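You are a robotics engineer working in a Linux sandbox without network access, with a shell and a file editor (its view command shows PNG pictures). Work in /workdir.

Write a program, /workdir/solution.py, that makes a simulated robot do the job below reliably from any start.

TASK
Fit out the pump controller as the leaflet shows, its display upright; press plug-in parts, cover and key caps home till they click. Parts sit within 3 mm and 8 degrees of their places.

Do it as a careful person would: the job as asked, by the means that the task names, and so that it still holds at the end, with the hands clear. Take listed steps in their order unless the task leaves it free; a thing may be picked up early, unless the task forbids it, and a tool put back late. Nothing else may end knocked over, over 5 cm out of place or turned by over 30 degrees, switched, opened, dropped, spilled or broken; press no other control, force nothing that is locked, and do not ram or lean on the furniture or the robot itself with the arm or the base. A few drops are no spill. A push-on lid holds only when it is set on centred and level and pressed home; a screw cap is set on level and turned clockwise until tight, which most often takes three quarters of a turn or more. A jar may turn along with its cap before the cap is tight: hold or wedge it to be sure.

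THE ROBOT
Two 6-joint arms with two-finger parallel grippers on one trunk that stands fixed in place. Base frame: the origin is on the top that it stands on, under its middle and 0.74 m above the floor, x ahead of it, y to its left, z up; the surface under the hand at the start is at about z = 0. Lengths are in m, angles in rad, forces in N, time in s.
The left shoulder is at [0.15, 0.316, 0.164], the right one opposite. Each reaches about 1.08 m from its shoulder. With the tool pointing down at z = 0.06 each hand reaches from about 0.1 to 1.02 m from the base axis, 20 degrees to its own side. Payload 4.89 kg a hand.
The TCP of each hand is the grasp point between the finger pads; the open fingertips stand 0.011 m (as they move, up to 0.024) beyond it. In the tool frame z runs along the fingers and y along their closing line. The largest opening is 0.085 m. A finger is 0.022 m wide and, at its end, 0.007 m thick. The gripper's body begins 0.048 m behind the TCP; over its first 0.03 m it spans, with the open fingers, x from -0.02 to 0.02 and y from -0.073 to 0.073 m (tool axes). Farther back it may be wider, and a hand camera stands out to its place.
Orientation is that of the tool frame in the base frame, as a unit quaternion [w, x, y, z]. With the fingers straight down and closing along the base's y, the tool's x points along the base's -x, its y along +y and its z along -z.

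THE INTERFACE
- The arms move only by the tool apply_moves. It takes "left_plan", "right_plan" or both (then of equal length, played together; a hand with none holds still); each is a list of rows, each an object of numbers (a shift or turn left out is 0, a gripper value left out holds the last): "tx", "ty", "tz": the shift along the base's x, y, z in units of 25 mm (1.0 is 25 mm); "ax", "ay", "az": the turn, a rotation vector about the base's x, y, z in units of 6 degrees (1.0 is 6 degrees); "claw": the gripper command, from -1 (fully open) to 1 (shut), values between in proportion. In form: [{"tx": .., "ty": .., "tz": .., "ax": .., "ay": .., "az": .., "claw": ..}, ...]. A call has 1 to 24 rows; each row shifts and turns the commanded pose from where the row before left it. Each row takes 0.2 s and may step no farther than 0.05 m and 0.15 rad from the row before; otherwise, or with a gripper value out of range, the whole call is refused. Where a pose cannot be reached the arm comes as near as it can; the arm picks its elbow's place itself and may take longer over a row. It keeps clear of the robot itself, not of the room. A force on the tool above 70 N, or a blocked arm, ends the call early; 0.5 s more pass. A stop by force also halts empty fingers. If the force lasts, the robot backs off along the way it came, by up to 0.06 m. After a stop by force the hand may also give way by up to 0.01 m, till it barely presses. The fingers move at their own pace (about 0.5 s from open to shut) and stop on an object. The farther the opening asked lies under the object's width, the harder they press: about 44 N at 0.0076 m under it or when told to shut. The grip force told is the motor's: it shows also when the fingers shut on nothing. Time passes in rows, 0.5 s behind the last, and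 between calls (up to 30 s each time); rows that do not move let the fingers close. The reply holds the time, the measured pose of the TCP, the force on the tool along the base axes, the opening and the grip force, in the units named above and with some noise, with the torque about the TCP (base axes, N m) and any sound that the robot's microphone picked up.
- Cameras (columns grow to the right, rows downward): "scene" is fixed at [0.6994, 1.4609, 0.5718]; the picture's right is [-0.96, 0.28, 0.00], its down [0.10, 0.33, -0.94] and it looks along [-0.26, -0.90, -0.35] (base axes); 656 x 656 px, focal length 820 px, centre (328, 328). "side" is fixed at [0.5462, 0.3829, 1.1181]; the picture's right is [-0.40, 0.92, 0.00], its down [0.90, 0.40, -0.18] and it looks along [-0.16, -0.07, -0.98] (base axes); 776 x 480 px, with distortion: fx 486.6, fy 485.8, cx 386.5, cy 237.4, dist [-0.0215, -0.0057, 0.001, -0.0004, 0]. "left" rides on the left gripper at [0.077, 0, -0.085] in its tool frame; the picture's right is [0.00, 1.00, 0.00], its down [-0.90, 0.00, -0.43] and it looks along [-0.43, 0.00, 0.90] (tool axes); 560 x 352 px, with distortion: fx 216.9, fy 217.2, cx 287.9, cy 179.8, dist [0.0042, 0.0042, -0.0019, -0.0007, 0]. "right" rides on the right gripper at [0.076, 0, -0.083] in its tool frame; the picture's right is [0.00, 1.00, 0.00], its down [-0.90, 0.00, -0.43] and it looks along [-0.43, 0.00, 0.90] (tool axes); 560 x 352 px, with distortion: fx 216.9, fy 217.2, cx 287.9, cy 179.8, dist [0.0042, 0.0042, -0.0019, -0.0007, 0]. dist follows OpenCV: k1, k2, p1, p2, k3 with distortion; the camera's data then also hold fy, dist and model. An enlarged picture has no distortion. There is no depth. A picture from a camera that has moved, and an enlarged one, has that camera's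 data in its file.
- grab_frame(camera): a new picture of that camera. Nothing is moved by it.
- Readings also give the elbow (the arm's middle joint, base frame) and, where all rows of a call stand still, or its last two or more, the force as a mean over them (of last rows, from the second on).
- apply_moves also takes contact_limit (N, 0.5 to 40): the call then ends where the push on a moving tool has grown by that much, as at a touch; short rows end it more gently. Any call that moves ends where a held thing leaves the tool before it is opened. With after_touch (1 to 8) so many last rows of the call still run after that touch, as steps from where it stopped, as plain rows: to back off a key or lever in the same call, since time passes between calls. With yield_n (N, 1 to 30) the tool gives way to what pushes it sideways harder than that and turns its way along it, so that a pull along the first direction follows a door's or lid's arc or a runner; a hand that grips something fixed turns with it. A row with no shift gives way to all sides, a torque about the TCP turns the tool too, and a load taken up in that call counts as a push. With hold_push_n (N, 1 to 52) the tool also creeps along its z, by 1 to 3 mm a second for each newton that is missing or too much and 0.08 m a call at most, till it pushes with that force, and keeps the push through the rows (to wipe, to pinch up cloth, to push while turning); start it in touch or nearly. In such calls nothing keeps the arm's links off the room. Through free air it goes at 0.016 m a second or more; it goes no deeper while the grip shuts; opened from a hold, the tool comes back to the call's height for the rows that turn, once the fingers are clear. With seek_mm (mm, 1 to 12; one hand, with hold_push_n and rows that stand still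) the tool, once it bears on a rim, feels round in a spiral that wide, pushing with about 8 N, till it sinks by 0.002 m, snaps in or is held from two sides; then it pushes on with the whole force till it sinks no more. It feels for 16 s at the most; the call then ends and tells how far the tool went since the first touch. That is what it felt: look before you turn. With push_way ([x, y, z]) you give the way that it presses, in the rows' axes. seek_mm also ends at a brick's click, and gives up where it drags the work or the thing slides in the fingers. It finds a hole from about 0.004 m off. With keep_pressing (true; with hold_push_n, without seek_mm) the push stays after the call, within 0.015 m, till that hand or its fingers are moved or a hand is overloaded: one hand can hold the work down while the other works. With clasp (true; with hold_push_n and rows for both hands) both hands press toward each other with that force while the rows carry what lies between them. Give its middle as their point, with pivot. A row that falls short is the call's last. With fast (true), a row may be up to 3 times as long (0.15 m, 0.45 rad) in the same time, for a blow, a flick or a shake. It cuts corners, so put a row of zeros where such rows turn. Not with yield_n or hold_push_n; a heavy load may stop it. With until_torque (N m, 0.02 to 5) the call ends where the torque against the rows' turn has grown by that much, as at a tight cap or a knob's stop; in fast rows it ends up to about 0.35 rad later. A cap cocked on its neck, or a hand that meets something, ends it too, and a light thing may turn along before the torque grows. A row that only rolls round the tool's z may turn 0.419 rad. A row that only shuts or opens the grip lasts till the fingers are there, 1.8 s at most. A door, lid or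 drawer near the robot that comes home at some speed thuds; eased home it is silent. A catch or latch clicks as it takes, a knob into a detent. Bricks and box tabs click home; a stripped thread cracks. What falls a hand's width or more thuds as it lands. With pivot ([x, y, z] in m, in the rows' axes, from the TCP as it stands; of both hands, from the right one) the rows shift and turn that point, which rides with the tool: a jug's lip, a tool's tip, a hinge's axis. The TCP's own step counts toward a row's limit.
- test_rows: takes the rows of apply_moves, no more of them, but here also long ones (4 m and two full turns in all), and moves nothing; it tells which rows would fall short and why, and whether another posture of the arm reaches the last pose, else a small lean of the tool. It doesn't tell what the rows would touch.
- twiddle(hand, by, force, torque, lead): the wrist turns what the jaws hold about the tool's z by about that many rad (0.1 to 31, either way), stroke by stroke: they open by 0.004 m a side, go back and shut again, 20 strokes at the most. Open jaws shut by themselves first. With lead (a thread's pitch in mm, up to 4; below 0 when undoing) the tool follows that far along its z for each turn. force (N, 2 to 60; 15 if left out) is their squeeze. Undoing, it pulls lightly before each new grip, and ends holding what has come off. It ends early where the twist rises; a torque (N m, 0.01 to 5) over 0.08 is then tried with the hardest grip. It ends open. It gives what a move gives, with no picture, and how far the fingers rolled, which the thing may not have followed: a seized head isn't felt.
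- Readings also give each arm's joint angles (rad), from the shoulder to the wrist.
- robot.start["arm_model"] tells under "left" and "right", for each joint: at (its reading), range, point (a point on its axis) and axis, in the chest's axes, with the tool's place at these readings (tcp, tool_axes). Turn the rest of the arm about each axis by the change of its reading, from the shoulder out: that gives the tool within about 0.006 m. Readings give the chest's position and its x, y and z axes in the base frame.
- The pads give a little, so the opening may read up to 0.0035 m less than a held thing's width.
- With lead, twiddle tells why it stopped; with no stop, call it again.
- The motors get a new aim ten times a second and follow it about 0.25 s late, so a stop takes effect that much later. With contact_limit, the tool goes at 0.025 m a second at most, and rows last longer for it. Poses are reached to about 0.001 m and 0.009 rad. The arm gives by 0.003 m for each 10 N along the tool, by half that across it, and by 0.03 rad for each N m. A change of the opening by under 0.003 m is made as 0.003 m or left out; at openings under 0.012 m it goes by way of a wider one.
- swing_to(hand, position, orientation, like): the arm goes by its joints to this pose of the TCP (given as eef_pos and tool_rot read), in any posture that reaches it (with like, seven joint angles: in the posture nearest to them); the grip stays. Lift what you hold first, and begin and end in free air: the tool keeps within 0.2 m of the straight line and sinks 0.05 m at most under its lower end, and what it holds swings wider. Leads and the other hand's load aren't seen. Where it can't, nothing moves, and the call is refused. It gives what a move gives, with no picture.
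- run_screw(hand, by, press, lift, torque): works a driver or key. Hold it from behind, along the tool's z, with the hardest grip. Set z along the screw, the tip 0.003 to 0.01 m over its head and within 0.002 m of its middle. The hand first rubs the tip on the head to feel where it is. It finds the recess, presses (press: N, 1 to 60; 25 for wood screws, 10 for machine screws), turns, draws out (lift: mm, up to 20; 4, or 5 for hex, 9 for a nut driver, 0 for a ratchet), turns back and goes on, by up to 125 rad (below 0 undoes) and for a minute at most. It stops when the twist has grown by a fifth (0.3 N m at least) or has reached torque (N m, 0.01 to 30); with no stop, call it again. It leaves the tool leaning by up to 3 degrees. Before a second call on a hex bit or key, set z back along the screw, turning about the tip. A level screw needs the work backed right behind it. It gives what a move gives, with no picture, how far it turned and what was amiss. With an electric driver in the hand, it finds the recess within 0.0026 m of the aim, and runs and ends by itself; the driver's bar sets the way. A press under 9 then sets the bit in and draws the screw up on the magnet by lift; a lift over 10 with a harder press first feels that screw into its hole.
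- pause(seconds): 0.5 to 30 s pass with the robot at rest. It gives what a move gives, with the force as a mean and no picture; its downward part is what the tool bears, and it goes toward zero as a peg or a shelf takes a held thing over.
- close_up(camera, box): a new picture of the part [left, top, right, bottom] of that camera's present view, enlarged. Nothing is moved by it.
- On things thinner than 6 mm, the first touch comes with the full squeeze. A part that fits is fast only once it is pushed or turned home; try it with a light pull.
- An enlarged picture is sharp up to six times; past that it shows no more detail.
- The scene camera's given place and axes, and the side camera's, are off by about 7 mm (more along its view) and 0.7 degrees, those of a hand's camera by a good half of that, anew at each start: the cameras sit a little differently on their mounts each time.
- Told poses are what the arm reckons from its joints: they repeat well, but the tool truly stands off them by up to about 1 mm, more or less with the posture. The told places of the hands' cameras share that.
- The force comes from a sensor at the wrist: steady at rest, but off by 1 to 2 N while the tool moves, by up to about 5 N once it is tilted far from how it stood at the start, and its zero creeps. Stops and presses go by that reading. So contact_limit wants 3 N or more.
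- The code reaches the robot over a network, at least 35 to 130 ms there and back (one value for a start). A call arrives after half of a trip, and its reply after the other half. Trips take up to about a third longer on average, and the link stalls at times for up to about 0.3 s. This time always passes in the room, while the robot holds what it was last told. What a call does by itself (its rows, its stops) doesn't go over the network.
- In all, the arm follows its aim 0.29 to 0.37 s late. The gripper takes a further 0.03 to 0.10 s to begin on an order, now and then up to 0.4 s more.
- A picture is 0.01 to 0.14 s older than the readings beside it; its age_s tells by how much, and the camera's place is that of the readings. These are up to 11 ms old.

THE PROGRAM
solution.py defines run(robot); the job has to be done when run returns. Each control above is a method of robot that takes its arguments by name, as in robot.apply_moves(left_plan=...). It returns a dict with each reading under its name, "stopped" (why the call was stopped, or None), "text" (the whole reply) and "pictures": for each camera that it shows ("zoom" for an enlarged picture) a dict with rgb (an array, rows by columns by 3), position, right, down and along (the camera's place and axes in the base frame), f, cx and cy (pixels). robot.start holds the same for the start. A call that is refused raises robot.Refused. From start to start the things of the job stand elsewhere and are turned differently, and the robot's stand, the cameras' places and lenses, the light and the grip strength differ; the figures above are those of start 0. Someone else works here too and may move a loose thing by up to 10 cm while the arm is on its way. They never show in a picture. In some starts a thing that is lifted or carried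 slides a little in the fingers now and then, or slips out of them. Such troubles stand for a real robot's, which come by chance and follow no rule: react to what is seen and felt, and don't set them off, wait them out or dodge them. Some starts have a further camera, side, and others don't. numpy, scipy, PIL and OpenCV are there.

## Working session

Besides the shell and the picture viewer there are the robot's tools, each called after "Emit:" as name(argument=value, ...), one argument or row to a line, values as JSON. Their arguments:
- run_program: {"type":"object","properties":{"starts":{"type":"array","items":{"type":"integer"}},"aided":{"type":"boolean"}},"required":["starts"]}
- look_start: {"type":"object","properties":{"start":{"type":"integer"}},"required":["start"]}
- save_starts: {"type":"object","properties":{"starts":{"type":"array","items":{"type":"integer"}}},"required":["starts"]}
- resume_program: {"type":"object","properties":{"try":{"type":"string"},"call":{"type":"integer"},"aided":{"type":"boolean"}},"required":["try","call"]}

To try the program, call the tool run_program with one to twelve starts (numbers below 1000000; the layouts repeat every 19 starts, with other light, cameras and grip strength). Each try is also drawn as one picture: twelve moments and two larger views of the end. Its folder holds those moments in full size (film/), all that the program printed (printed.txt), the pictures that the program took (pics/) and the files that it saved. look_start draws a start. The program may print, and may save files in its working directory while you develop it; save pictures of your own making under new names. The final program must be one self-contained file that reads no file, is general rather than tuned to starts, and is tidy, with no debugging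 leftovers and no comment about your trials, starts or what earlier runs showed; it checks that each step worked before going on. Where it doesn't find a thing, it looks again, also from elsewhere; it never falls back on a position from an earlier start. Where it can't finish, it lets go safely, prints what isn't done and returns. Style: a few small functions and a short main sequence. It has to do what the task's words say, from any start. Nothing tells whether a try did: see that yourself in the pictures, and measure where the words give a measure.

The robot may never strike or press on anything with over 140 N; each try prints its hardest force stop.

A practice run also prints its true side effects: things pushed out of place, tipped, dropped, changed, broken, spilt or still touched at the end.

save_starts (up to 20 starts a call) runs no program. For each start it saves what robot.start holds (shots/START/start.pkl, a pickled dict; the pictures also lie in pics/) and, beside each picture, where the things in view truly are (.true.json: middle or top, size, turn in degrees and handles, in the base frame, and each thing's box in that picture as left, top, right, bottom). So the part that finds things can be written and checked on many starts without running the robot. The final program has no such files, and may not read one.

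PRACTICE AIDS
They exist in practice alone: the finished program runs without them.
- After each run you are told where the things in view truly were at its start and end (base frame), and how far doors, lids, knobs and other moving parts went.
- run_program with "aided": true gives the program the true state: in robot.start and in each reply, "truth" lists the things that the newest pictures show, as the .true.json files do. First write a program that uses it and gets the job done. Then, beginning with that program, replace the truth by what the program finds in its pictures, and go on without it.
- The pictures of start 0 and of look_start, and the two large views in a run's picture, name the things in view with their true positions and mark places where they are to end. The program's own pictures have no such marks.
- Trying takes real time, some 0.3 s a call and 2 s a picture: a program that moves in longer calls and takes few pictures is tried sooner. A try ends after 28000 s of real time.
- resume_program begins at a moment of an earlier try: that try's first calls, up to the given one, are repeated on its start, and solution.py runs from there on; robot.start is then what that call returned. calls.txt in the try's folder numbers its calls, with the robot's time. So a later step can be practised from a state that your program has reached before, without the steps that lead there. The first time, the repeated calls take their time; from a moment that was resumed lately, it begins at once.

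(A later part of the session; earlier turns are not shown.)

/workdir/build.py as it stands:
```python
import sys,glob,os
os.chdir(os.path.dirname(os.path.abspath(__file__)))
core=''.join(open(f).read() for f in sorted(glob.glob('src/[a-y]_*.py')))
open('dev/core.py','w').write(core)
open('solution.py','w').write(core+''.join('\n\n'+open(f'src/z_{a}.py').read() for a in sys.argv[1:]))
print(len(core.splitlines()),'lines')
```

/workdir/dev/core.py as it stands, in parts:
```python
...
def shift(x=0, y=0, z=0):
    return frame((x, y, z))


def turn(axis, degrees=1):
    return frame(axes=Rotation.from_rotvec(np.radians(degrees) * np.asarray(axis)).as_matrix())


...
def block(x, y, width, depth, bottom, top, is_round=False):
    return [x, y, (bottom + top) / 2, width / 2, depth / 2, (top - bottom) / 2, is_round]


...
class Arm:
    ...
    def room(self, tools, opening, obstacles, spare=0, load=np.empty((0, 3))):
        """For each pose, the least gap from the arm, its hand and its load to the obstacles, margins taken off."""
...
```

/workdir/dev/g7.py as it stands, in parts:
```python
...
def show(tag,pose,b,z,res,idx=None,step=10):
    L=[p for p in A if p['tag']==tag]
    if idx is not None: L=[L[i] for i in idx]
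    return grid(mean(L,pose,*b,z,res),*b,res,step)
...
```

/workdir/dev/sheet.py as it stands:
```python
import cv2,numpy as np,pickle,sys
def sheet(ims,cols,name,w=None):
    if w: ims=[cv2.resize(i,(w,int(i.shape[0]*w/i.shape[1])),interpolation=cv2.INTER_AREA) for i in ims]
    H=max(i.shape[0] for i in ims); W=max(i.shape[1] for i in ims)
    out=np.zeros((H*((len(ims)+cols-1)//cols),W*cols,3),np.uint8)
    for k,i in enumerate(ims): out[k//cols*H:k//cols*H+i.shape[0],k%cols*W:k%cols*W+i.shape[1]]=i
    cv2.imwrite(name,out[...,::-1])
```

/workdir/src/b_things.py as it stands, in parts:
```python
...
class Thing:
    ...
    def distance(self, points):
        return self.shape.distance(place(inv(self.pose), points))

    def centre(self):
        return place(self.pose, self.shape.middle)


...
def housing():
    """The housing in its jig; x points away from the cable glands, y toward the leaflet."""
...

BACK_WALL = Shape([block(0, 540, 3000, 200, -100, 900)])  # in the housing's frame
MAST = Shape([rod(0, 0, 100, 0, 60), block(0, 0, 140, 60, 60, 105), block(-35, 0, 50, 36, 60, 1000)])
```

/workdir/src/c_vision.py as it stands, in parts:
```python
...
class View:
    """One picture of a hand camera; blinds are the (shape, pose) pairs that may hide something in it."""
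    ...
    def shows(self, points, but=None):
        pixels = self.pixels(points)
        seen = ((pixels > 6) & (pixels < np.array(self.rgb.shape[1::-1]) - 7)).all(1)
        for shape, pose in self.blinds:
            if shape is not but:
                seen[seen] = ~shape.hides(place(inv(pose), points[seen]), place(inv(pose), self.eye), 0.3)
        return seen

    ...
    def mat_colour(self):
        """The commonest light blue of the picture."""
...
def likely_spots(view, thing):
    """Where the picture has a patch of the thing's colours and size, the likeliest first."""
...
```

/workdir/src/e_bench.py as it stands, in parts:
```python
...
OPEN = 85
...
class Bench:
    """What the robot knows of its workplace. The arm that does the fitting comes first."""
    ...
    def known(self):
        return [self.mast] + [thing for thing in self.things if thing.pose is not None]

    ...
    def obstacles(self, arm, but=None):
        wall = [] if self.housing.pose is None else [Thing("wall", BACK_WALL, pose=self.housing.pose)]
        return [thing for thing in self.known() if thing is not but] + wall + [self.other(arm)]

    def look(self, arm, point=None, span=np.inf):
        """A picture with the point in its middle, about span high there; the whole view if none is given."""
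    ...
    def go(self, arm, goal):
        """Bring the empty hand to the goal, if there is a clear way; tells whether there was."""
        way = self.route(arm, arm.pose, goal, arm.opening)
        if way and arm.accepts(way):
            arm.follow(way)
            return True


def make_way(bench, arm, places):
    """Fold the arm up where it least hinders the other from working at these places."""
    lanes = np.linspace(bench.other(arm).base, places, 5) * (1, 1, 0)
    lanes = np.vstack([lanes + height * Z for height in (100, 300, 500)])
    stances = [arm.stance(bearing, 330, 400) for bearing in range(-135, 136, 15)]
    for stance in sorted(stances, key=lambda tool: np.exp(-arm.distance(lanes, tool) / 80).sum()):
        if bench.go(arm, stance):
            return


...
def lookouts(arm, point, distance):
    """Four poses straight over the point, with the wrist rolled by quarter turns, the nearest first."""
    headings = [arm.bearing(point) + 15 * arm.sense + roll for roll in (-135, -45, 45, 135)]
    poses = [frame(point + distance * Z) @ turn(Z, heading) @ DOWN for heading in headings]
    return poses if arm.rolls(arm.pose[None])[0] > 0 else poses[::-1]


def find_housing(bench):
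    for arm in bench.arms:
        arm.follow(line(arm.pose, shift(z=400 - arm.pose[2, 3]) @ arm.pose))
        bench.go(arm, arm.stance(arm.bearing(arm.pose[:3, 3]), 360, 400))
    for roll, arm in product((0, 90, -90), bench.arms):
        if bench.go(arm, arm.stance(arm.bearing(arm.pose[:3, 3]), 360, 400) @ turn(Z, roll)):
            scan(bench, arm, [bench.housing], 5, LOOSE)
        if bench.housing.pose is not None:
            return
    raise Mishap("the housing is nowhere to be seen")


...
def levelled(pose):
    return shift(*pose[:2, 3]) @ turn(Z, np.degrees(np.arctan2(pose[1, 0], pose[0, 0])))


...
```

View /workdir/runs/009_start1/film.png

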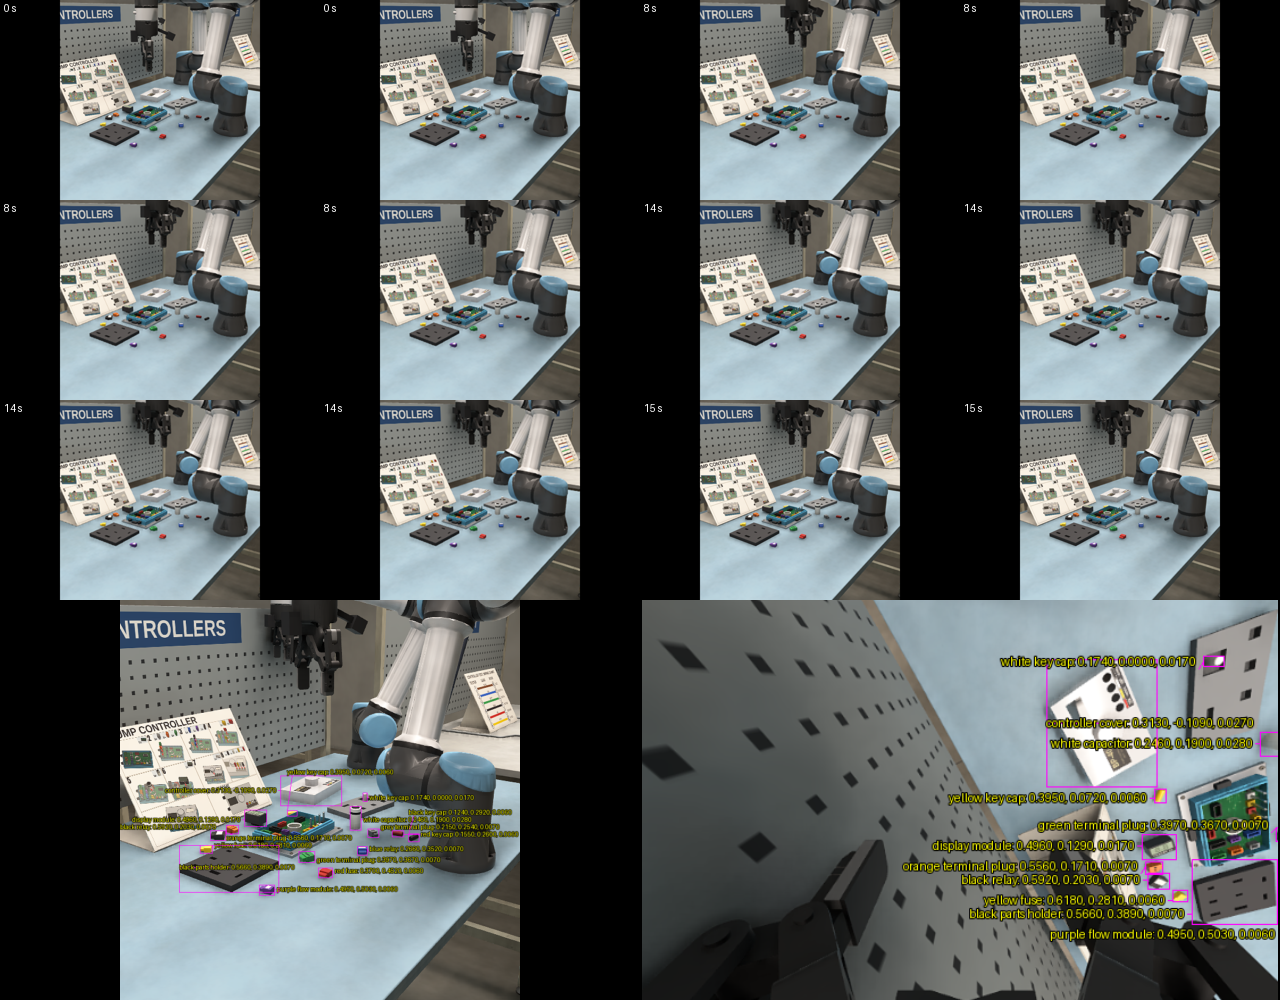

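```bash
cd /workdir && grep -hE "(grey plug|black relay|display) " runs/009_start14/log.txt | cut -c1-150; echo; grep -hE "(red fuse|capacitor|display|red key cap) OK" runs/009_start2/log.txt | cut -c1-150; echo;  grep -hE "(capacitor|black holder) " runs/009_start3/log.txt | cut -c1-150|head -12; grep -h "housing OK" runs/009_start14/log.txt | cut -c1-100;  grep -hE "leaflet" runs/009_start{2,3,14}/log.txt | cut -c1-100
```

```text
rec 53 display no 0.57 col 0.42 (114.0,-24.5,0.0) up=+z off=0.0 yaw=-63.9 all [0.52 0.43 0.57 0.52] 0.4s
rec 54 display no 0.53 col 0.12 (360.9,28.6,15.0) up=+x off=0.0 yaw=130.3 all [0.5  0.53 0.5  0.52] 0.4s
rec 55 display no 0.31 col 0.51 (194.8,193.9,15.0) up=+x off=0.0 yaw=127.7 all [0.2  0.31 0.24 0.1 ] 0.4s
rec 58 black relay OK 0.74 col 0.63 (107.7,-27.0,0.0) up=+z off=0.0 yaw=-153.3 all [0.64 0.61 0.74 0.66] 0.4s
rec 63 grey plug no 0.72 col 0.86 (41.0,176.5,7.0) up=-x off=0.0 yaw=-83.4 all [0.72 0.48 0.51 0.29] 0.3s
rec 64 grey plug OK 0.76 col 0.46 (432.0,481.4,7.0) up=-x off=0.0 yaw=-5.0 all [0.76 0.7  0.67 0.59] 0.3s
rec 74 display no 0.42 col 0.27 (139.7,454.3,15.0) up=+x off=0.0 yaw=-143.1 all [0.4  0.42 0.28 0.26] 0.5s
rec 75 display no 0.28 col 0.48 (637.8,390.5,15.0) up=+x off=0.0 yaw=45.0 all [0.28 0.27 0.17 0.25] 0.4s
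rec 76 display no 0.42 col 0.17 (464.7,470.9,15.0) up=+x off=0.0 yaw=169.1 all [0.36 0.42 0.42 0.41] 0.4s
rec 78 display no 0.36 col 0.35 (552.2,312.8,-0.0) up=+z off=0.0 yaw=45.1 all [0.35 0.32 0.24 0.36] 0.5s
rec 79 display no 0.36 col 0.10 (209.5,194.9,-0.0) up=+z off=0.0 yaw=45.5 all [0.26 0.29 0.36 0.26] 0.5s
rec 80 display no 0.48 col 0.07 (631.9,388.4,0.0) up=+z off=0.0 yaw=45.6 all [0.39 0.28 0.48 0.14] 0.4s
rec 82 display no 0.30 col 0.58 (193.5,197.1,15.0) up=+x off=0.0 yaw=131.8 all [0.3  0.21 0.11 0.2 ] 0.4s
rec 83 display no 0.39 col 0.87 (101.3,443.8,15.0) up=+x off=0.0 yaw=57.9 all [0.39 0.22 0.22 0.23] 0.5s
rec 84 display no 0.61 col 0.09 (192.1,48.8,15.0) up=+x off=0.0 yaw=-45.2 all [0.61 0.58 0.37 0.24] 0.5s
rec 86 display no 0.49 col 0.41 (956.0,520.2,15.0) up=+x off=0.0 yaw=-36.1 all [0.46 0.49 0.42 0.36] 0.5s
rec 87 display no 0.44 col 0.43 (460.8,469.7,-0.0) up=+z off=0.0 yaw=-5.0 all [0.39 0.33 0.44 0.41] 0.5s
rec 88 display no 0.36 col 0.43 (288.7,106.5,-0.0) up=+z off=0.0 yaw=-45.0 all [0.21 0.34 0.36 0.23] 0.5s
rec 90 display no 0.38 col 0.75 (104.2,450.7,15.0) up=+x off=0.0 yaw=69.7 all [0.07 0.38 0.21 0.17] 0.5s
rec 91 display no 0.38 col 0.56 (197.8,200.4,15.0) up=+x off=0.0 yaw=130.8 all [0.2  0.38 0.19 0.14] 0.4s
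rec 92 display no 0.65 col 0.27 (278.5,130.9,15.0) up=+x off=0.1 yaw=-45.0 all [0.65 0.33 0.4  0.49] 0.5s
rec 94 display no 0.39 col 0.69 (-119.7,86.2,15.0) up=+x off=0.0 yaw=-53.9 all [0.39 0.22 0.27 0.19] 0.5s
rec 95 display no 0.33 col 0.35 (187.6,206.5,15.0) up=+x off=0.0 yaw=-41.7 all [0.33 0.29 0.26 0.25] 0.4s
rec 96 display no 0.33 col 0.81 (103.5,443.3,15.0) up=+x off=0.0 yaw=56.6 all [0.33 0.1  0.19 0.09] 0.5s
rec 98 display no 0.24 col 0.73 (-111.2,374.1,15.0) up=+x off=0.0 yaw=-99.7 all [0.24 0.21 0.15 0.18] 0.5s
rec 99 display no 0.37 col 0.66 (102.5,393.4,15.0) up=+x off=0.0 yaw=-2.8 all [0.37 0.27 0.35 0.2 ] 0.5s
rec 100 display no 0.31 col 0.40 (544.2,306.4,-0.0) up=+z off=0.0 yaw=-132.3 all [0.29 0.26 0.31 0.31] 0.5s
rec 102 display no 0.29 col 0.23 (-171.8,348.0,0.0) up=+z off=0.0 yaw=-9.7 all [0.12 0.15 0.27 0.29] 0.5s
rec 103 display no 0.27 col 0.18 (204.6,188.0,-0.0) up=+z off=0.0 yaw=-54.8 all [0.27 0.25 0.11 0.27] 0.5s
rec 104 display no 0.63 col 0.11 (619.8,380.8,15.0) up=+x off=0.0 yaw=-45.2 all [0.63 0.26 0.51 0.47] 0.4s
rec 106 display OK 0.77 col 0.41 (492.1,-52.8,15.0) up=+x off=0.0 yaw=0.8 all [0.77 0.69 0.5  0.28] 0.5s

rec 59 capacitor OK 0.75 col 1.00 (487.8,-250.4,14.0) up=+x off=0.0 yaw=-46.2 all [0.75 0.72 0.58 0.58] 0.4s
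rec 65 red fuse OK 0.72 col 0.57 (456.9,-404.0,-0.0) up=+z off=0.0 yaw=-12.4 all [0.41 0.49 0.72 0.72] 0.2s
rec 81 red key cap OK 0.75 col 0.87 (543.4,-173.4,6.0) up=+x off=0.0 yaw=96.2 all [0.75 0.75 0.45 0.45] 0.3s
rec 112 display OK 0.81 col 0.44 (671.6,-431.1,15.0) up=+x off=0.0 yaw=74.8 all [0.39 0.81 0.09 0.5 ] 0.5s

rec 18 black holder no 0.33 col 0.60 (72.3,415.8,0.0) up=+z off=0.0 yaw=-21.1 all [0.27 0.33] 0.3s
rec 22 black holder no 0.45 col 0.03 (216.7,125.7,0.0) up=+z off=0.0 yaw=-122.8 all [0.45 0.35] 0.2s
rec 26 black holder no 0.32 col 0.18 (69.9,421.6,0.0) up=+z off=0.0 yaw=-114.6 all [0.32 0.3 ] 0.2s
rec 30 black holder no 0.52 col 0.20 (562.7,386.2,0.0) up=+z off=0.0 yaw=-135.0 all [0.52 0.19] 0.2s
rec 34 black holder no 0.24 col 0.53 (76.4,421.9,-0.0) up=+z off=0.0 yaw=4.9 all [0.21 0.24] 0.2s
rec 35 black holder no 0.87 col 0.00 (566.2,389.2,0.0) up=+z off=0.0 yaw=-135.1 all [0.87 0.57] 0.3s
rec 37 black holder no 0.23 col 0.64 (63.5,425.3,0.0) up=+z off=0.0 yaw=-73.2 all [0.17 0.23] 0.3s
rec 38 black holder no 0.25 col 0.90 (37.8,232.7,0.0) up=+z off=0.0 yaw=-114.6 all [0.25 0.23] 0.2s
rec 40 black holder no 0.24 col 0.67 (64.3,413.7,-0.0) up=+z off=0.0 yaw=124.4 all [0.2  0.24] 0.2s
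rec 42 black holder no 0.30 col 0.82 (67.6,-412.3,-0.0) up=+z off=0.0 yaw=-33.5 all [0.3  0.27] 0.3s
rec 43 black holder no 0.27 col 0.83 (62.5,420.9,0.0) up=+z off=0.0 yaw=-141.2 all [0.25 0.27] 0.2s
rec 44 black holder no 0.39 col 0.05 (384.2,-151.3,-0.0) up=+z off=0.0 yaw=109.2 all [0.39 0.38] 0.3s
rec 5 housing OK 0.83 col 1.00 (408.1,230.7,1.9) up=+z off=2.3 yaw=-133.9 all [0.83 0.67] 0.6s
rec 6 housing OK 0.91 col 0.98 (408.4,228.2,4.2) up=+z off=2.1 yaw=-135.0 all [0.91 0.56] 0.7s
rec 7 housing OK 0.99 col 1.00 (410.9,233.0,6.3) up=+z off=0.4 yaw=-134.8 all [0.99 0.53] 0.8s
rec 8 housing OK 0.99 col 0.98 (405.6,233.0,5.6) up=+z off=0.7 yaw=-134.7 all [0.99 0.57] 0.8s
rec 9 housing OK 0.98 col 1.00 (402.5,227.3,6.1) up=+z off=0.2 yaw=-134.7 all [0.98 0.65] 0.8s
rec 10 housing OK 0.77 col 1.00 (404.7,230.0,4.7) up=+z off=2.1 yaw=-135.2 all [0.77 0.5 ] 0.7s
rec 11 housing OK 0.74 col 1.00 (406.3,236.3,3.5) up=+z off=2.7 yaw=-134.2 all [0.74 0.51] 0.8s
rec 21 leaflet no 1.00 col 0.18 (583.2,-128.4,-0.0) up=+z off=29.0 yaw=-87.4 all [0.25 1.  ] 0.3s
rec 22 leaflet no 0.29 col 0.64 (332.3,-480.2,-0.3) up=+z off=28.9 yaw=-20.9 all [0.29 0.28] 0.3s
rec 28 leaflet OK 1.00 col 0.53 (587.4,-139.1,0.0) up=+z off=29.0 yaw=-87.1 all [0.47 1.  ] 0.3s
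rec 15 leaflet no 0.44 col 0.73 (498.9,-11.3,-0.3) up=+z off=28.8 yaw=51.2 all [0.1  0.44] 0.2s
rec 16 leaflet no 0.07 col 0.49 (98.0,510.3,-0.0) up=+z off=29.0 yaw=-88.8 all [0.03 0.07] 0.2s
rec 17 leaflet no 0.38 col 0.73 (263.4,103.4,-0.1) up=+z off=28.9 yaw=-101.0 all [0.38 0.21] 0.3s
rec 21 leaflet no 0.29 col 0.58 (381.7,100.5,-0.0) up=+z off=29.0 yaw=46.7 all [0.2  0.29] 0.3s
rec 24 leaflet no 0.57 col 0.71 (672.8,227.9,0.0) up=+z off=29.0 yaw=145.6 all [0.37 0.57] 0.3s
rec 25 leaflet no 0.47 col 0.56 (540.6,254.9,-0.0) up=+z off=29.0 yaw=43.1 all [0.25 0.47] 0.3s
rec 28 leaflet no 0.44 col 0.82 (358.8,404.0,-0.1) up=+z off=29.0 yaw=-112.3 all [0.41 0.44] 0.3s
rec 29 leaflet no 0.23 col 0.86 (256.8,328.7,0.0) up=+z off=29.0 yaw=-171.1 all [0.22 0.23] 0.3s
rec 32 leaflet OK 0.92 col 0.47 (639.8,172.9,0.0) up=+z off=29.0 yaw=-136.7 all [0.92 0.42] 0.3s
rec 16 leaflet no 0.44 col 0.65 (554.9,96.3,-0.5) up=+z off=28.8 yaw=44.5 all [0.4  0.44] 0.3s
rec 17 leaflet no 0.07 col 0.51 (60.7,496.4,-0.0) up=+z off=29.0 yaw=-87.8 all [0.03 0.07] 0.2s
rec 21 leaflet OK 0.97 col 0.67 (613.5,225.3,0.0) up=+z off=29.0 yaw=-136.3 all [0.97 0.41] 0.3s
```

```bash
cd /workdir && cat > dev/show.py <<'EOF'
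import sys,glob,cv2,os
sys.path.insert(0,os.path.dirname(__file__))
from sheet import sheet
# show.py RUN start:ids start:ids ... [cN]
ims=[]; cols=4
for arg in sys.argv[2:]:
    if arg[0]=='c': cols=int(arg[1:]); continue
    s,l=arg.split(':'); run=f'/workdir/runs/{int(sys.argv[1]):03d}_start{s}'; ids=[]
    for a in l.split(','):
        if '-' in a: x,y=map(int,a.split('-')); ids+=range(x,y+1)
        else: ids.append(int(a))
    ims+=[cv2.imread(f)[...,::-1] for i in ids for f in glob.glob(f'{run}/d{i:04d}.jpg')]
sheet(ims,cols,'/workdir/v/a.jpg',min(560,1500//cols))
EOF
python3 dev/show.py 9 14:5,6,10,11,53,58,63,64,106 2:59,65,81,112,21 3:30,35
```

```text
(no output)
```

View /workdir/v/a.jpg

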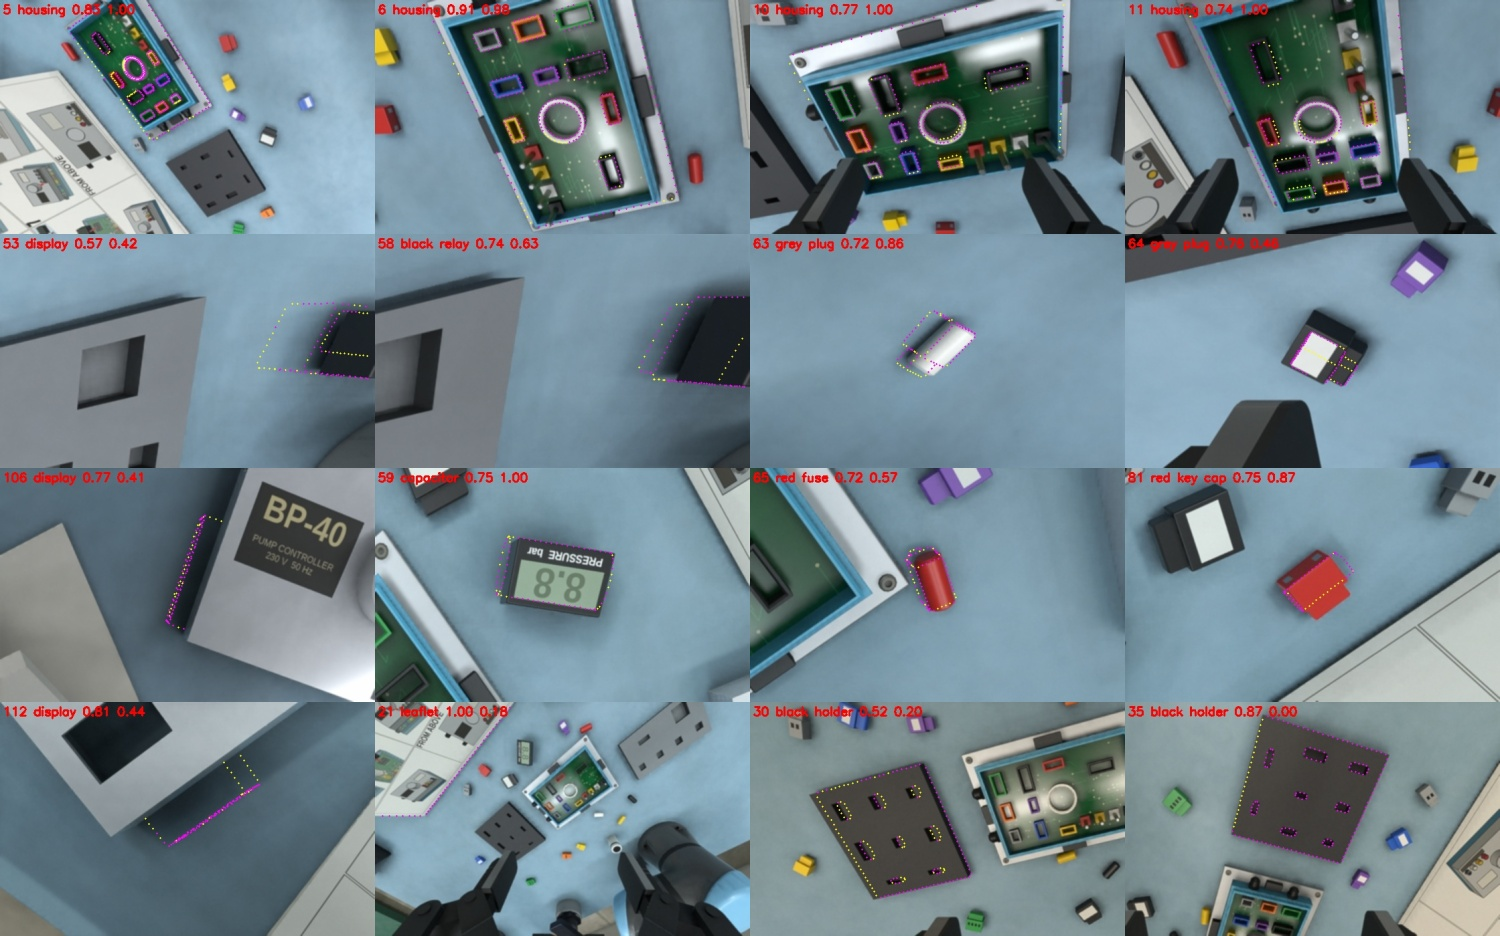

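```bash
cd /workdir && python3 - <<'EOF'
def sub(f,a,b):
    s=open(f).read(); assert a in s,(f,a); open(f,'w').write(s.replace(a,b))
sub('src/b_things.py',"block(0, 540, 3000, 200, -100, 900)","block(0, 500, 3000, 200, -100, 900)")
sub('src/e_bench.py','''        if bench.housing.pose is not None:
            return
''','''        if bench.housing.pose is not None:
            bench.housing.pose = levelled(bench.housing.pose)
            return
''')
sub('src/e_bench.py','''    for stance in sorted(stances, key=lambda tool: np.exp(-arm.distance(lanes, tool) / 80).sum()):
''','''    stances = [tool for tool in stances if arm.room([tool], OPEN, bench.obstacles(arm), 60)[0] > 0]
    for stance in sorted(stances, key=lambda tool: np.exp(-arm.distance(lanes, tool) / 80).sum()):
''')
EOF
cat > src/z_data.py <<'EOF'
def run(robot):
    bench=Bench(robot); D=[]
    i0=View.__init__
    def i1(self,picture,camera,blinds):
        i0(self,picture,camera,blinds); self.raw={**picture,'rgb':cv2.imencode('.png',picture['rgb'])[1]}
    View.__init__=i1
    find_housing(bench); centre=bench.housing.centre()
    bench.arms.sort(key=lambda arm: norm(arm.base - centre))
    make_way(bench, bench.arms[1], [centre + turn(Z, bearing)[:3, 0] * 350 for bearing in range(0, 360, 30)])
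    arm=bench.arms[0]
    def shot(tag,p=None,span=np.inf):
        v=bench.look(arm,p,span); D.append(dict(tag=tag,pic=v.raw,tool=arm.pose,opening=arm.opening,spot=p)); return v
    for dist,offs in((65,[(0,0)]),(170,[(0,70),(60,-70)]),(300,[(0,0),(0,170),(90,-170)])):
        for k,pose in enumerate(lookouts(arm,centre,dist)):
            for j,o in enumerate(offs):
                if not bench.go(arm,pose@shift(*o)): continue
                shot('housing',centre,190)
                if dist==300 and j==0:
                    wide=shot('wide'); arm.camera.mat=wide.mat_colour(); wide.blinds[1:]=[(t.shape,t.pose) for t in bench.known()]; done=[]
                    for t in bench.things[2:]:
                        spots=likely_spots(wide,t); size=t.shape.size.max()
                        for s in spots[wide.shows(spots)][:2]:
                            if any(norm(s-q)<12 and abs(size-z)<30 for q,z in done): continue
                            done.append((s,size)); shot('big' if size>60 else 'small',s,1.8*size+40)
    _pk.dump(dict(D=D,housing=bench.housing.pose,side=arm.side),open('data.pkl','wb'))
    print(len(D),arm.reply['t'])
EOF
python3 build.py dev data
```

```text
823 lines
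```

Emit:
run_program(
  starts=[0,1,2,3,14],
)

```text
start 0: the program ran to its end; ended at 110 s after 168 calls; force stops 0; side effects: none; picture: runs/010_start0/film.png
truly, at the start (base frame, m): white capacitor middle [0.253, 0.381, 0.028], turned -47.0 degrees; green terminal plug middle [0.769, 0.397, 0.007], turned 135.0 degrees; orange terminal plug middle [0.466, 0.133, 0.007], turned 178.0 degrees; grey terminal plug middle [0.435, 0.084, 0.007], turned -76.0 degrees; black relay middle [0.521, 0.174, 0.007], turned -114.0 degrees; purple flow module middle [0.264, 0.261, 0.006], turned -29.0 degrees; blue relay middle [0.342, 0.036, 0.007], turned 111.0 degrees; red fuse middle [0.299, 0.34, 0.006], turned 97.0 degrees; yellow fuse middle [0.524, 0.54, 0.006], turned -71.0 degrees; display module middle [0.179, 0.245, 0.017], turned 109.0 degrees; controller cover middle [0.413, -0.12, 0.027], turned -37.0 degrees; red key cap middle [0.061, 0.172, 0.006], turned 121.0 degrees; yellow key cap middle [0.118, -0.066, 0.006], turned -21.0 degrees; white key cap middle [0.321, 0.259, 0.006], turned 138.0 degrees; black key cap middle [0.346, 0.095, 0.006], turned 175.0 degrees; controller housing middle [0.412, 0.235, 0.03], turned -135.0 degrees
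truly, at the end (base frame, m): white capacitor middle [0.253, 0.381, 0.028], turned -47.0 degrees; green terminal plug middle [0.769, 0.397, 0.007], turned 135.0 degrees; orange terminal plug middle [0.466, 0.133, 0.007], turned 178.0 degrees; grey terminal plug middle [0.435, 0.084, 0.007], turned -76.0 degrees; black relay middle [0.521, 0.174, 0.007], turned -114.0 degrees; purple flow module middle [0.264, 0.261, 0.006], turned -29.0 degrees; blue relay middle [0.342, 0.036, 0.007], turned 111.0 degrees; red fuse middle [0.299, 0.34, 0.006], turned 97.0 degrees; yellow fuse middle [0.524, 0.54, 0.006], turned -71.0 degrees; display module middle [0.179, 0.245, 0.017], turned 109.0 degrees; controller cover middle [0.413, -0.12, 0.027], turned -37.0 degrees; red key cap middle [0.061, 0.172, 0.006], turned 121.0 degrees; yellow key cap middle [0.118, -0.066, 0.006], turned -21.0 degrees; white key cap middle [0.321, 0.259, 0.006], turned 138.0 degrees; black key cap middle [0.346, 0.095, 0.006], turned 175.0 degrees; controller leaflet middle [0.678, 0.118, 0.133], turned -132.0 degrees
108 110.0

start 1: the program ran to its end; ended at 116 s after 164 calls; force stops 0; side effects: none; picture: runs/010_start1/film.png
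truly, at the start (base frame, m): white capacitor middle [0.246, 0.19, 0.028], turned 132.0 degrees; green terminal plug middle [0.397, 0.367, 0.007], turned 19.0 degrees; orange terminal plug middle [0.556, 0.171, 0.007], turned 130.0 degrees; grey terminal plug middle [0.215, 0.254, 0.007], turned 110.0 degrees; black relay middle [0.592, 0.203, 0.007], turned -7.0 degrees; purple flow module middle [0.495, 0.503, 0.006], turned -34.0 degrees; blue relay middle [0.266, 0.352, 0.007], turned 81.0 degrees; red fuse middle [0.37, 0.452, 0.006], turned -41.0 degrees; yellow fuse middle [0.618, 0.281, 0.006], turned -98.0 degrees; display module middle [0.496, 0.129, 0.017], turned 138.0 degrees; controller cover middle [0.313, -0.109, 0.027], turned -127.0 degrees; red key cap middle [0.155, 0.26, 0.006], turned 146.0 degrees; yellow key cap middle [0.395, 0.072, 0.006], turned -167.0 degrees; white key cap middle [0.174, 0.0, 0.017], turned 94.0 degrees; black key cap middle [0.124, 0.292, 0.006], turned -145.0 degrees; black parts holder middle [0.566, 0.389, 0.007], turned -135.0 degrees
truly, at the end (base frame, m): white capacitor middle [0.246, 0.19, 0.028], turned 132.0 degrees; green terminal plug middle [0.397, 0.367, 0.007], turned 19.0 degrees; orange terminal plug middle [0.556, 0.171, 0.007], turned 130.0 degrees; grey terminal plug middle [0.215, 0.254, 0.007], turned 110.0 degrees; black relay middle [0.592, 0.203, 0.007], turned -7.0 degrees; purple flow module middle [0.495, 0.503, 0.006], turned -34.0 degrees; blue relay middle [0.266, 0.352, 0.007], turned 81.0 degrees; red fuse middle [0.37, 0.452, 0.006], turned -41.0 degrees; yellow fuse middle [0.618, 0.281, 0.006], turned -98.0 degrees; display module middle [0.496, 0.129, 0.017], turned 138.0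 degrees; controller cover middle [0.313, -0.109, 0.027], turned -127.0 degrees; red key cap middle [0.155, 0.26, 0.006], turned 146.0 degrees; yellow key cap middle [0.395, 0.072, 0.006], turned -167.0 degrees; white key cap middle [0.174, 0.0, 0.017], turned 94.0 degrees; black key cap middle [0.124, 0.292, 0.006], turned -145.0 degrees; controller leaflet middle [0.655, 0.057, 0.133], turned -134.0 degrees
104 116.0

start 2: the program ran to its end; ended at 110 s after 179 calls; force stops 0; side effects: none; picture: runs/010_start2/film.png
truly, at the start (base frame, m): white capacitor middle [0.172, -0.304, 0.028], turned -40.0 degrees; green terminal plug middle [0.2, 0.013, 0.007], turned -108.0 degrees; orange terminal plug middle [0.211, -0.159, 0.007], turned -130.0 degrees; grey terminal plug middle [0.54, -0.09, 0.007], turned -55.0 degrees; black relay middle [0.485, -0.194, 0.007], turned -103.0 degrees; purple flow module middle [0.489, -0.373, 0.006], turned 177.0 degrees; blue relay middle [0.375, 0.077, 0.007], turned -1.0 degrees; red fuse middle [0.543, -0.163, 0.006], turned -85.0 degrees; yellow fuse middle [0.211, -0.215, 0.006], turned -57.0 degrees; display module middle [0.504, -0.272, 0.017], turned 134.0 degrees; controller cover middle [0.618, -0.462, 0.027], turned -15.0 degrees; red key cap middle [0.458, -0.41, 0.006], turned -105.0 degrees; yellow key cap middle [0.213, -0.36, 0.006], turned 114.0 degrees; white key cap middle [0.267, -0.318, 0.006], turned -125.0 degrees; black key cap middle [0.249, -0.413, 0.006], turned -167.0 degrees; controller leaflet middle [0.678, -0.133, 0.133], turned -87.0 degrees
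truly, at the end (base frame, m): white capacitor middle [0.172, -0.304, 0.028], turned -40.0 degrees; green terminal plug middle [0.2, 0.013, 0.007], turned -108.0 degrees; orange terminal plug middle [0.211, -0.159, 0.007], turned -130.0 degrees; grey terminal plug middle [0.54, -0.09, 0.007], turned -55.0 degrees; black relay middle [0.485, -0.194, 0.007], turned -103.0 degrees; purple flow module middle [0.489, -0.373, 0.006], turned 177.0 degrees; blue relay middle [0.375, 0.077, 0.007], turned -1.0 degrees; red fuse middle [0.543, -0.163, 0.006], turned -85.0 degrees; yellow fuse middle [0.211, -0.215, 0.006], turned -57.0 degrees; display module middle [0.504, -0.272, 0.017], turned 134.0 degrees; controller cover middle [0.618, -0.462, 0.027], turned -15.0 degrees; red key cap middle [0.458, -0.41, 0.006], turned -105.0 degrees; yellow key cap middle [0.213, -0.36, 0.006], turned 114.0 degrees; white key cap middle [0.267, -0.318, 0.006], turned -125.0 degrees; black key cap middle [0.249, -0.413, 0.006], turned -167.0 degrees; black parts holder middle [0.375, -0.075, 0.007], turned -90.0 degrees
111 110.0

start 3: the program ran to its end; ended at 107 s after 166 calls; force stops 0; side effects: none; picture: runs/010_start3/film.png
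truly, at the start (base frame, m): white capacitor middle [0.055, 0.152, 0.028], turned -162.0 degrees; green terminal plug middle [0.423, 0.458, 0.007], turned -74.0 degrees; orange terminal plug middle [0.457, 0.129, 0.007], turned 134.0 degrees; grey terminal plug middle [0.699, 0.314, 0.007], turned -75.0 degrees; black relay middle [0.284, 0.357, 0.007], turned 158.0 degrees; purple flow module middle [0.582, 0.244, 0.006], turned -144.0 degrees; blue relay middle [0.648, 0.276, 0.007], turned -175.0 degrees; red fuse middle [0.501, 0.105, 0.006], turned -141.0 degrees; yellow fuse middle [0.66, 0.493, 0.006], turned 175.0 degrees; display module middle [0.165, 0.136, 0.018], turned -39.0 degrees; controller cover middle [0.394, -0.127, 0.027], turned 19.0 degrees; red key cap middle [0.244, -0.084, 0.006], turned 89.0 degrees; yellow key cap middle [0.359, 0.298, 0.006], turned 142.0 degrees; white key cap middle [0.266, -0.036, 0.006], turned 71.0 degrees; black key cap middle [0.295, 0.284, 0.006], turned -97.0 degrees; black parts holder middle [0.566, 0.389, 0.007], turned -135.0 degrees
truly, at the end (base frame, m): white capacitor middle [0.055, 0.152, 0.028], turned -162.0 degrees; green terminal plug middle [0.423, 0.458, 0.007], turned -74.0 degrees; orange terminal plug middle [0.457, 0.129, 0.007], turned 134.0 degrees; grey terminal plug middle [0.699, 0.314, 0.007], turned -75.0 degrees; black relay middle [0.284, 0.357, 0.007], turned 158.0 degrees; purple flow module middle [0.582, 0.244, 0.006], turned -144.0 degrees; blue relay middle [0.648, 0.276, 0.007], turned -175.0 degrees; red fuse middle [0.501, 0.105, 0.006], turned -141.0 degrees; yellow fuse middle [0.66, 0.493, 0.006], turned 175.0 degrees; display module middle [0.165, 0.136, 0.018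], turned -39.0 degrees; controller cover middle [0.394, -0.127, 0.027], turned 19.0 degrees; red key cap middle [0.244, -0.084, 0.006], turned 89.0 degrees; yellow key cap middle [0.359, 0.298, 0.006], turned 142.0 degrees; white key cap middle [0.266, -0.036, 0.006], turned 71.0 degrees; black key cap middle [0.295, 0.284, 0.006], turned -97.0 degrees; controller leaflet middle [0.709, 0.106, 0.133], turned -137.0 degrees
105 107.0

start 14: the program ran to its end; ended at 100 s after 169 calls; force stops 0; side effects: none; picture: runs/010_start14/film.png
truly, at the start (base frame, m): white capacitor middle [0.348, 0.046, 0.028], turned 168.0 degrees; green terminal plug middle [0.683, 0.459, 0.007], turned -175.0 degrees; orange terminal plug middle [0.618, 0.511, 0.007], turned -45.0 degrees; grey terminal plug middle [0.55, 0.23, 0.007], turned 32.0 degrees; black relay middle [0.448, 0.47, 0.007], turned 177.0 degrees; purple flow module middle [0.429, 0.404, 0.006], turned 78.0 degrees; blue relay middle [0.366, 0.52, 0.007], turned -47.0 degrees; red fuse middle [0.318, 0.365, 0.006], turned 33.0 degrees; yellow fuse middle [0.378, 0.377, 0.006], turned 131.0 degrees; display module middle [0.088, -0.039, 0.017], turned -149.0 degrees; controller cover middle [0.426, -0.082, 0.027], turned -179.0 degrees; red key cap middle [0.42, 0.111, 0.006], turned -141.0 degrees; yellow key cap middle [0.217, 0.357, 0.006], turned 31.0 degrees; white key cap middle [0.042, 0.16, 0.006], turned -89.0 degrees; black key cap middle [0.186, 0.202, 0.006], turned 44.0 degrees; controller leaflet middle [0.677, 0.161, 0.133], turned -137.0 degrees
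truly, at the end (base frame, m): white capacitor middle [0.348, 0.046, 0.028], turned 168.0 degrees; green terminal plug middle [0.683, 0.459, 0.007], turned -175.0 degrees; orange terminal plug middle [0.618, 0.511, 0.007], turned -45.0 degrees; grey terminal plug middle [0.55, 0.23, 0.007], turned 32.0 degrees; black relay middle [0.448, 0.47, 0.007], turned 177.0 degrees; purple flow module middle [0.429, 0.404, 0.006], turned 78.0 degrees; blue relay middle [0.366, 0.52, 0.007], turned -47.0 degrees; red fuse middle [0.318, 0.365, 0.006], turned 33.0 degrees; yellow fuse middle [0.378, 0.377, 0.006], turned 131.0 degrees; display module middle [0.088, -0.039, 0.017], turned -149.0 degrees; controller cover middle [0.426, -0.082, 0.027], turned -179.0 degrees; red key cap middle [0.42, 0.111, 0.006], turned -141.0 degrees; yellow key cap middle [0.217, 0.357, 0.006], turned 31.0 degrees; white key cap middle [0.042, 0.16, 0.006], turned -89.0 degrees; black key cap middle [0.186, 0.202, 0.006], turned 44.0 degrees; controller leaflet middle [0.677, 0.161, 0.133], turned -137.0 degrees
107 99.7
```

```bash
cd /workdir && ls src dev runs && wc -l src/*
```

```text
dev:
cmp.py
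col.py
core.py
fit2.pkl
g1.py
g2.py
g3.py
g4.py
g5.py
g6.py
g7.py
g8.py
geo.py
log5.pkl
log6.pkl
log7.pkl
maps.py
mosaic.py
sheet.py
show.py
t1.py
t2.py
t3.py
x0.py

runs:
002_start0
003_start0
004_start0
005_start0
006_start0
007_start0
008_start0
009_start0
009_start1
009_start13
009_start14
009_start2
009_start3
010_start0
010_start1
010_start14
010_start2
010_start3

src:
a_geometry.py
b_things.py
c_vision.py
d_arm.py
e_bench.py
z_data.py
z_dev.py
z_survey.py
  150 src/a_geometry.py
  156 src/b_things.py
  180 src/c_vision.py
  177 src/d_arm.py
  160 src/e_bench.py
   26 src/z_data.py
   49 src/z_dev.py
    6 src/z_survey.py
  904 total
```

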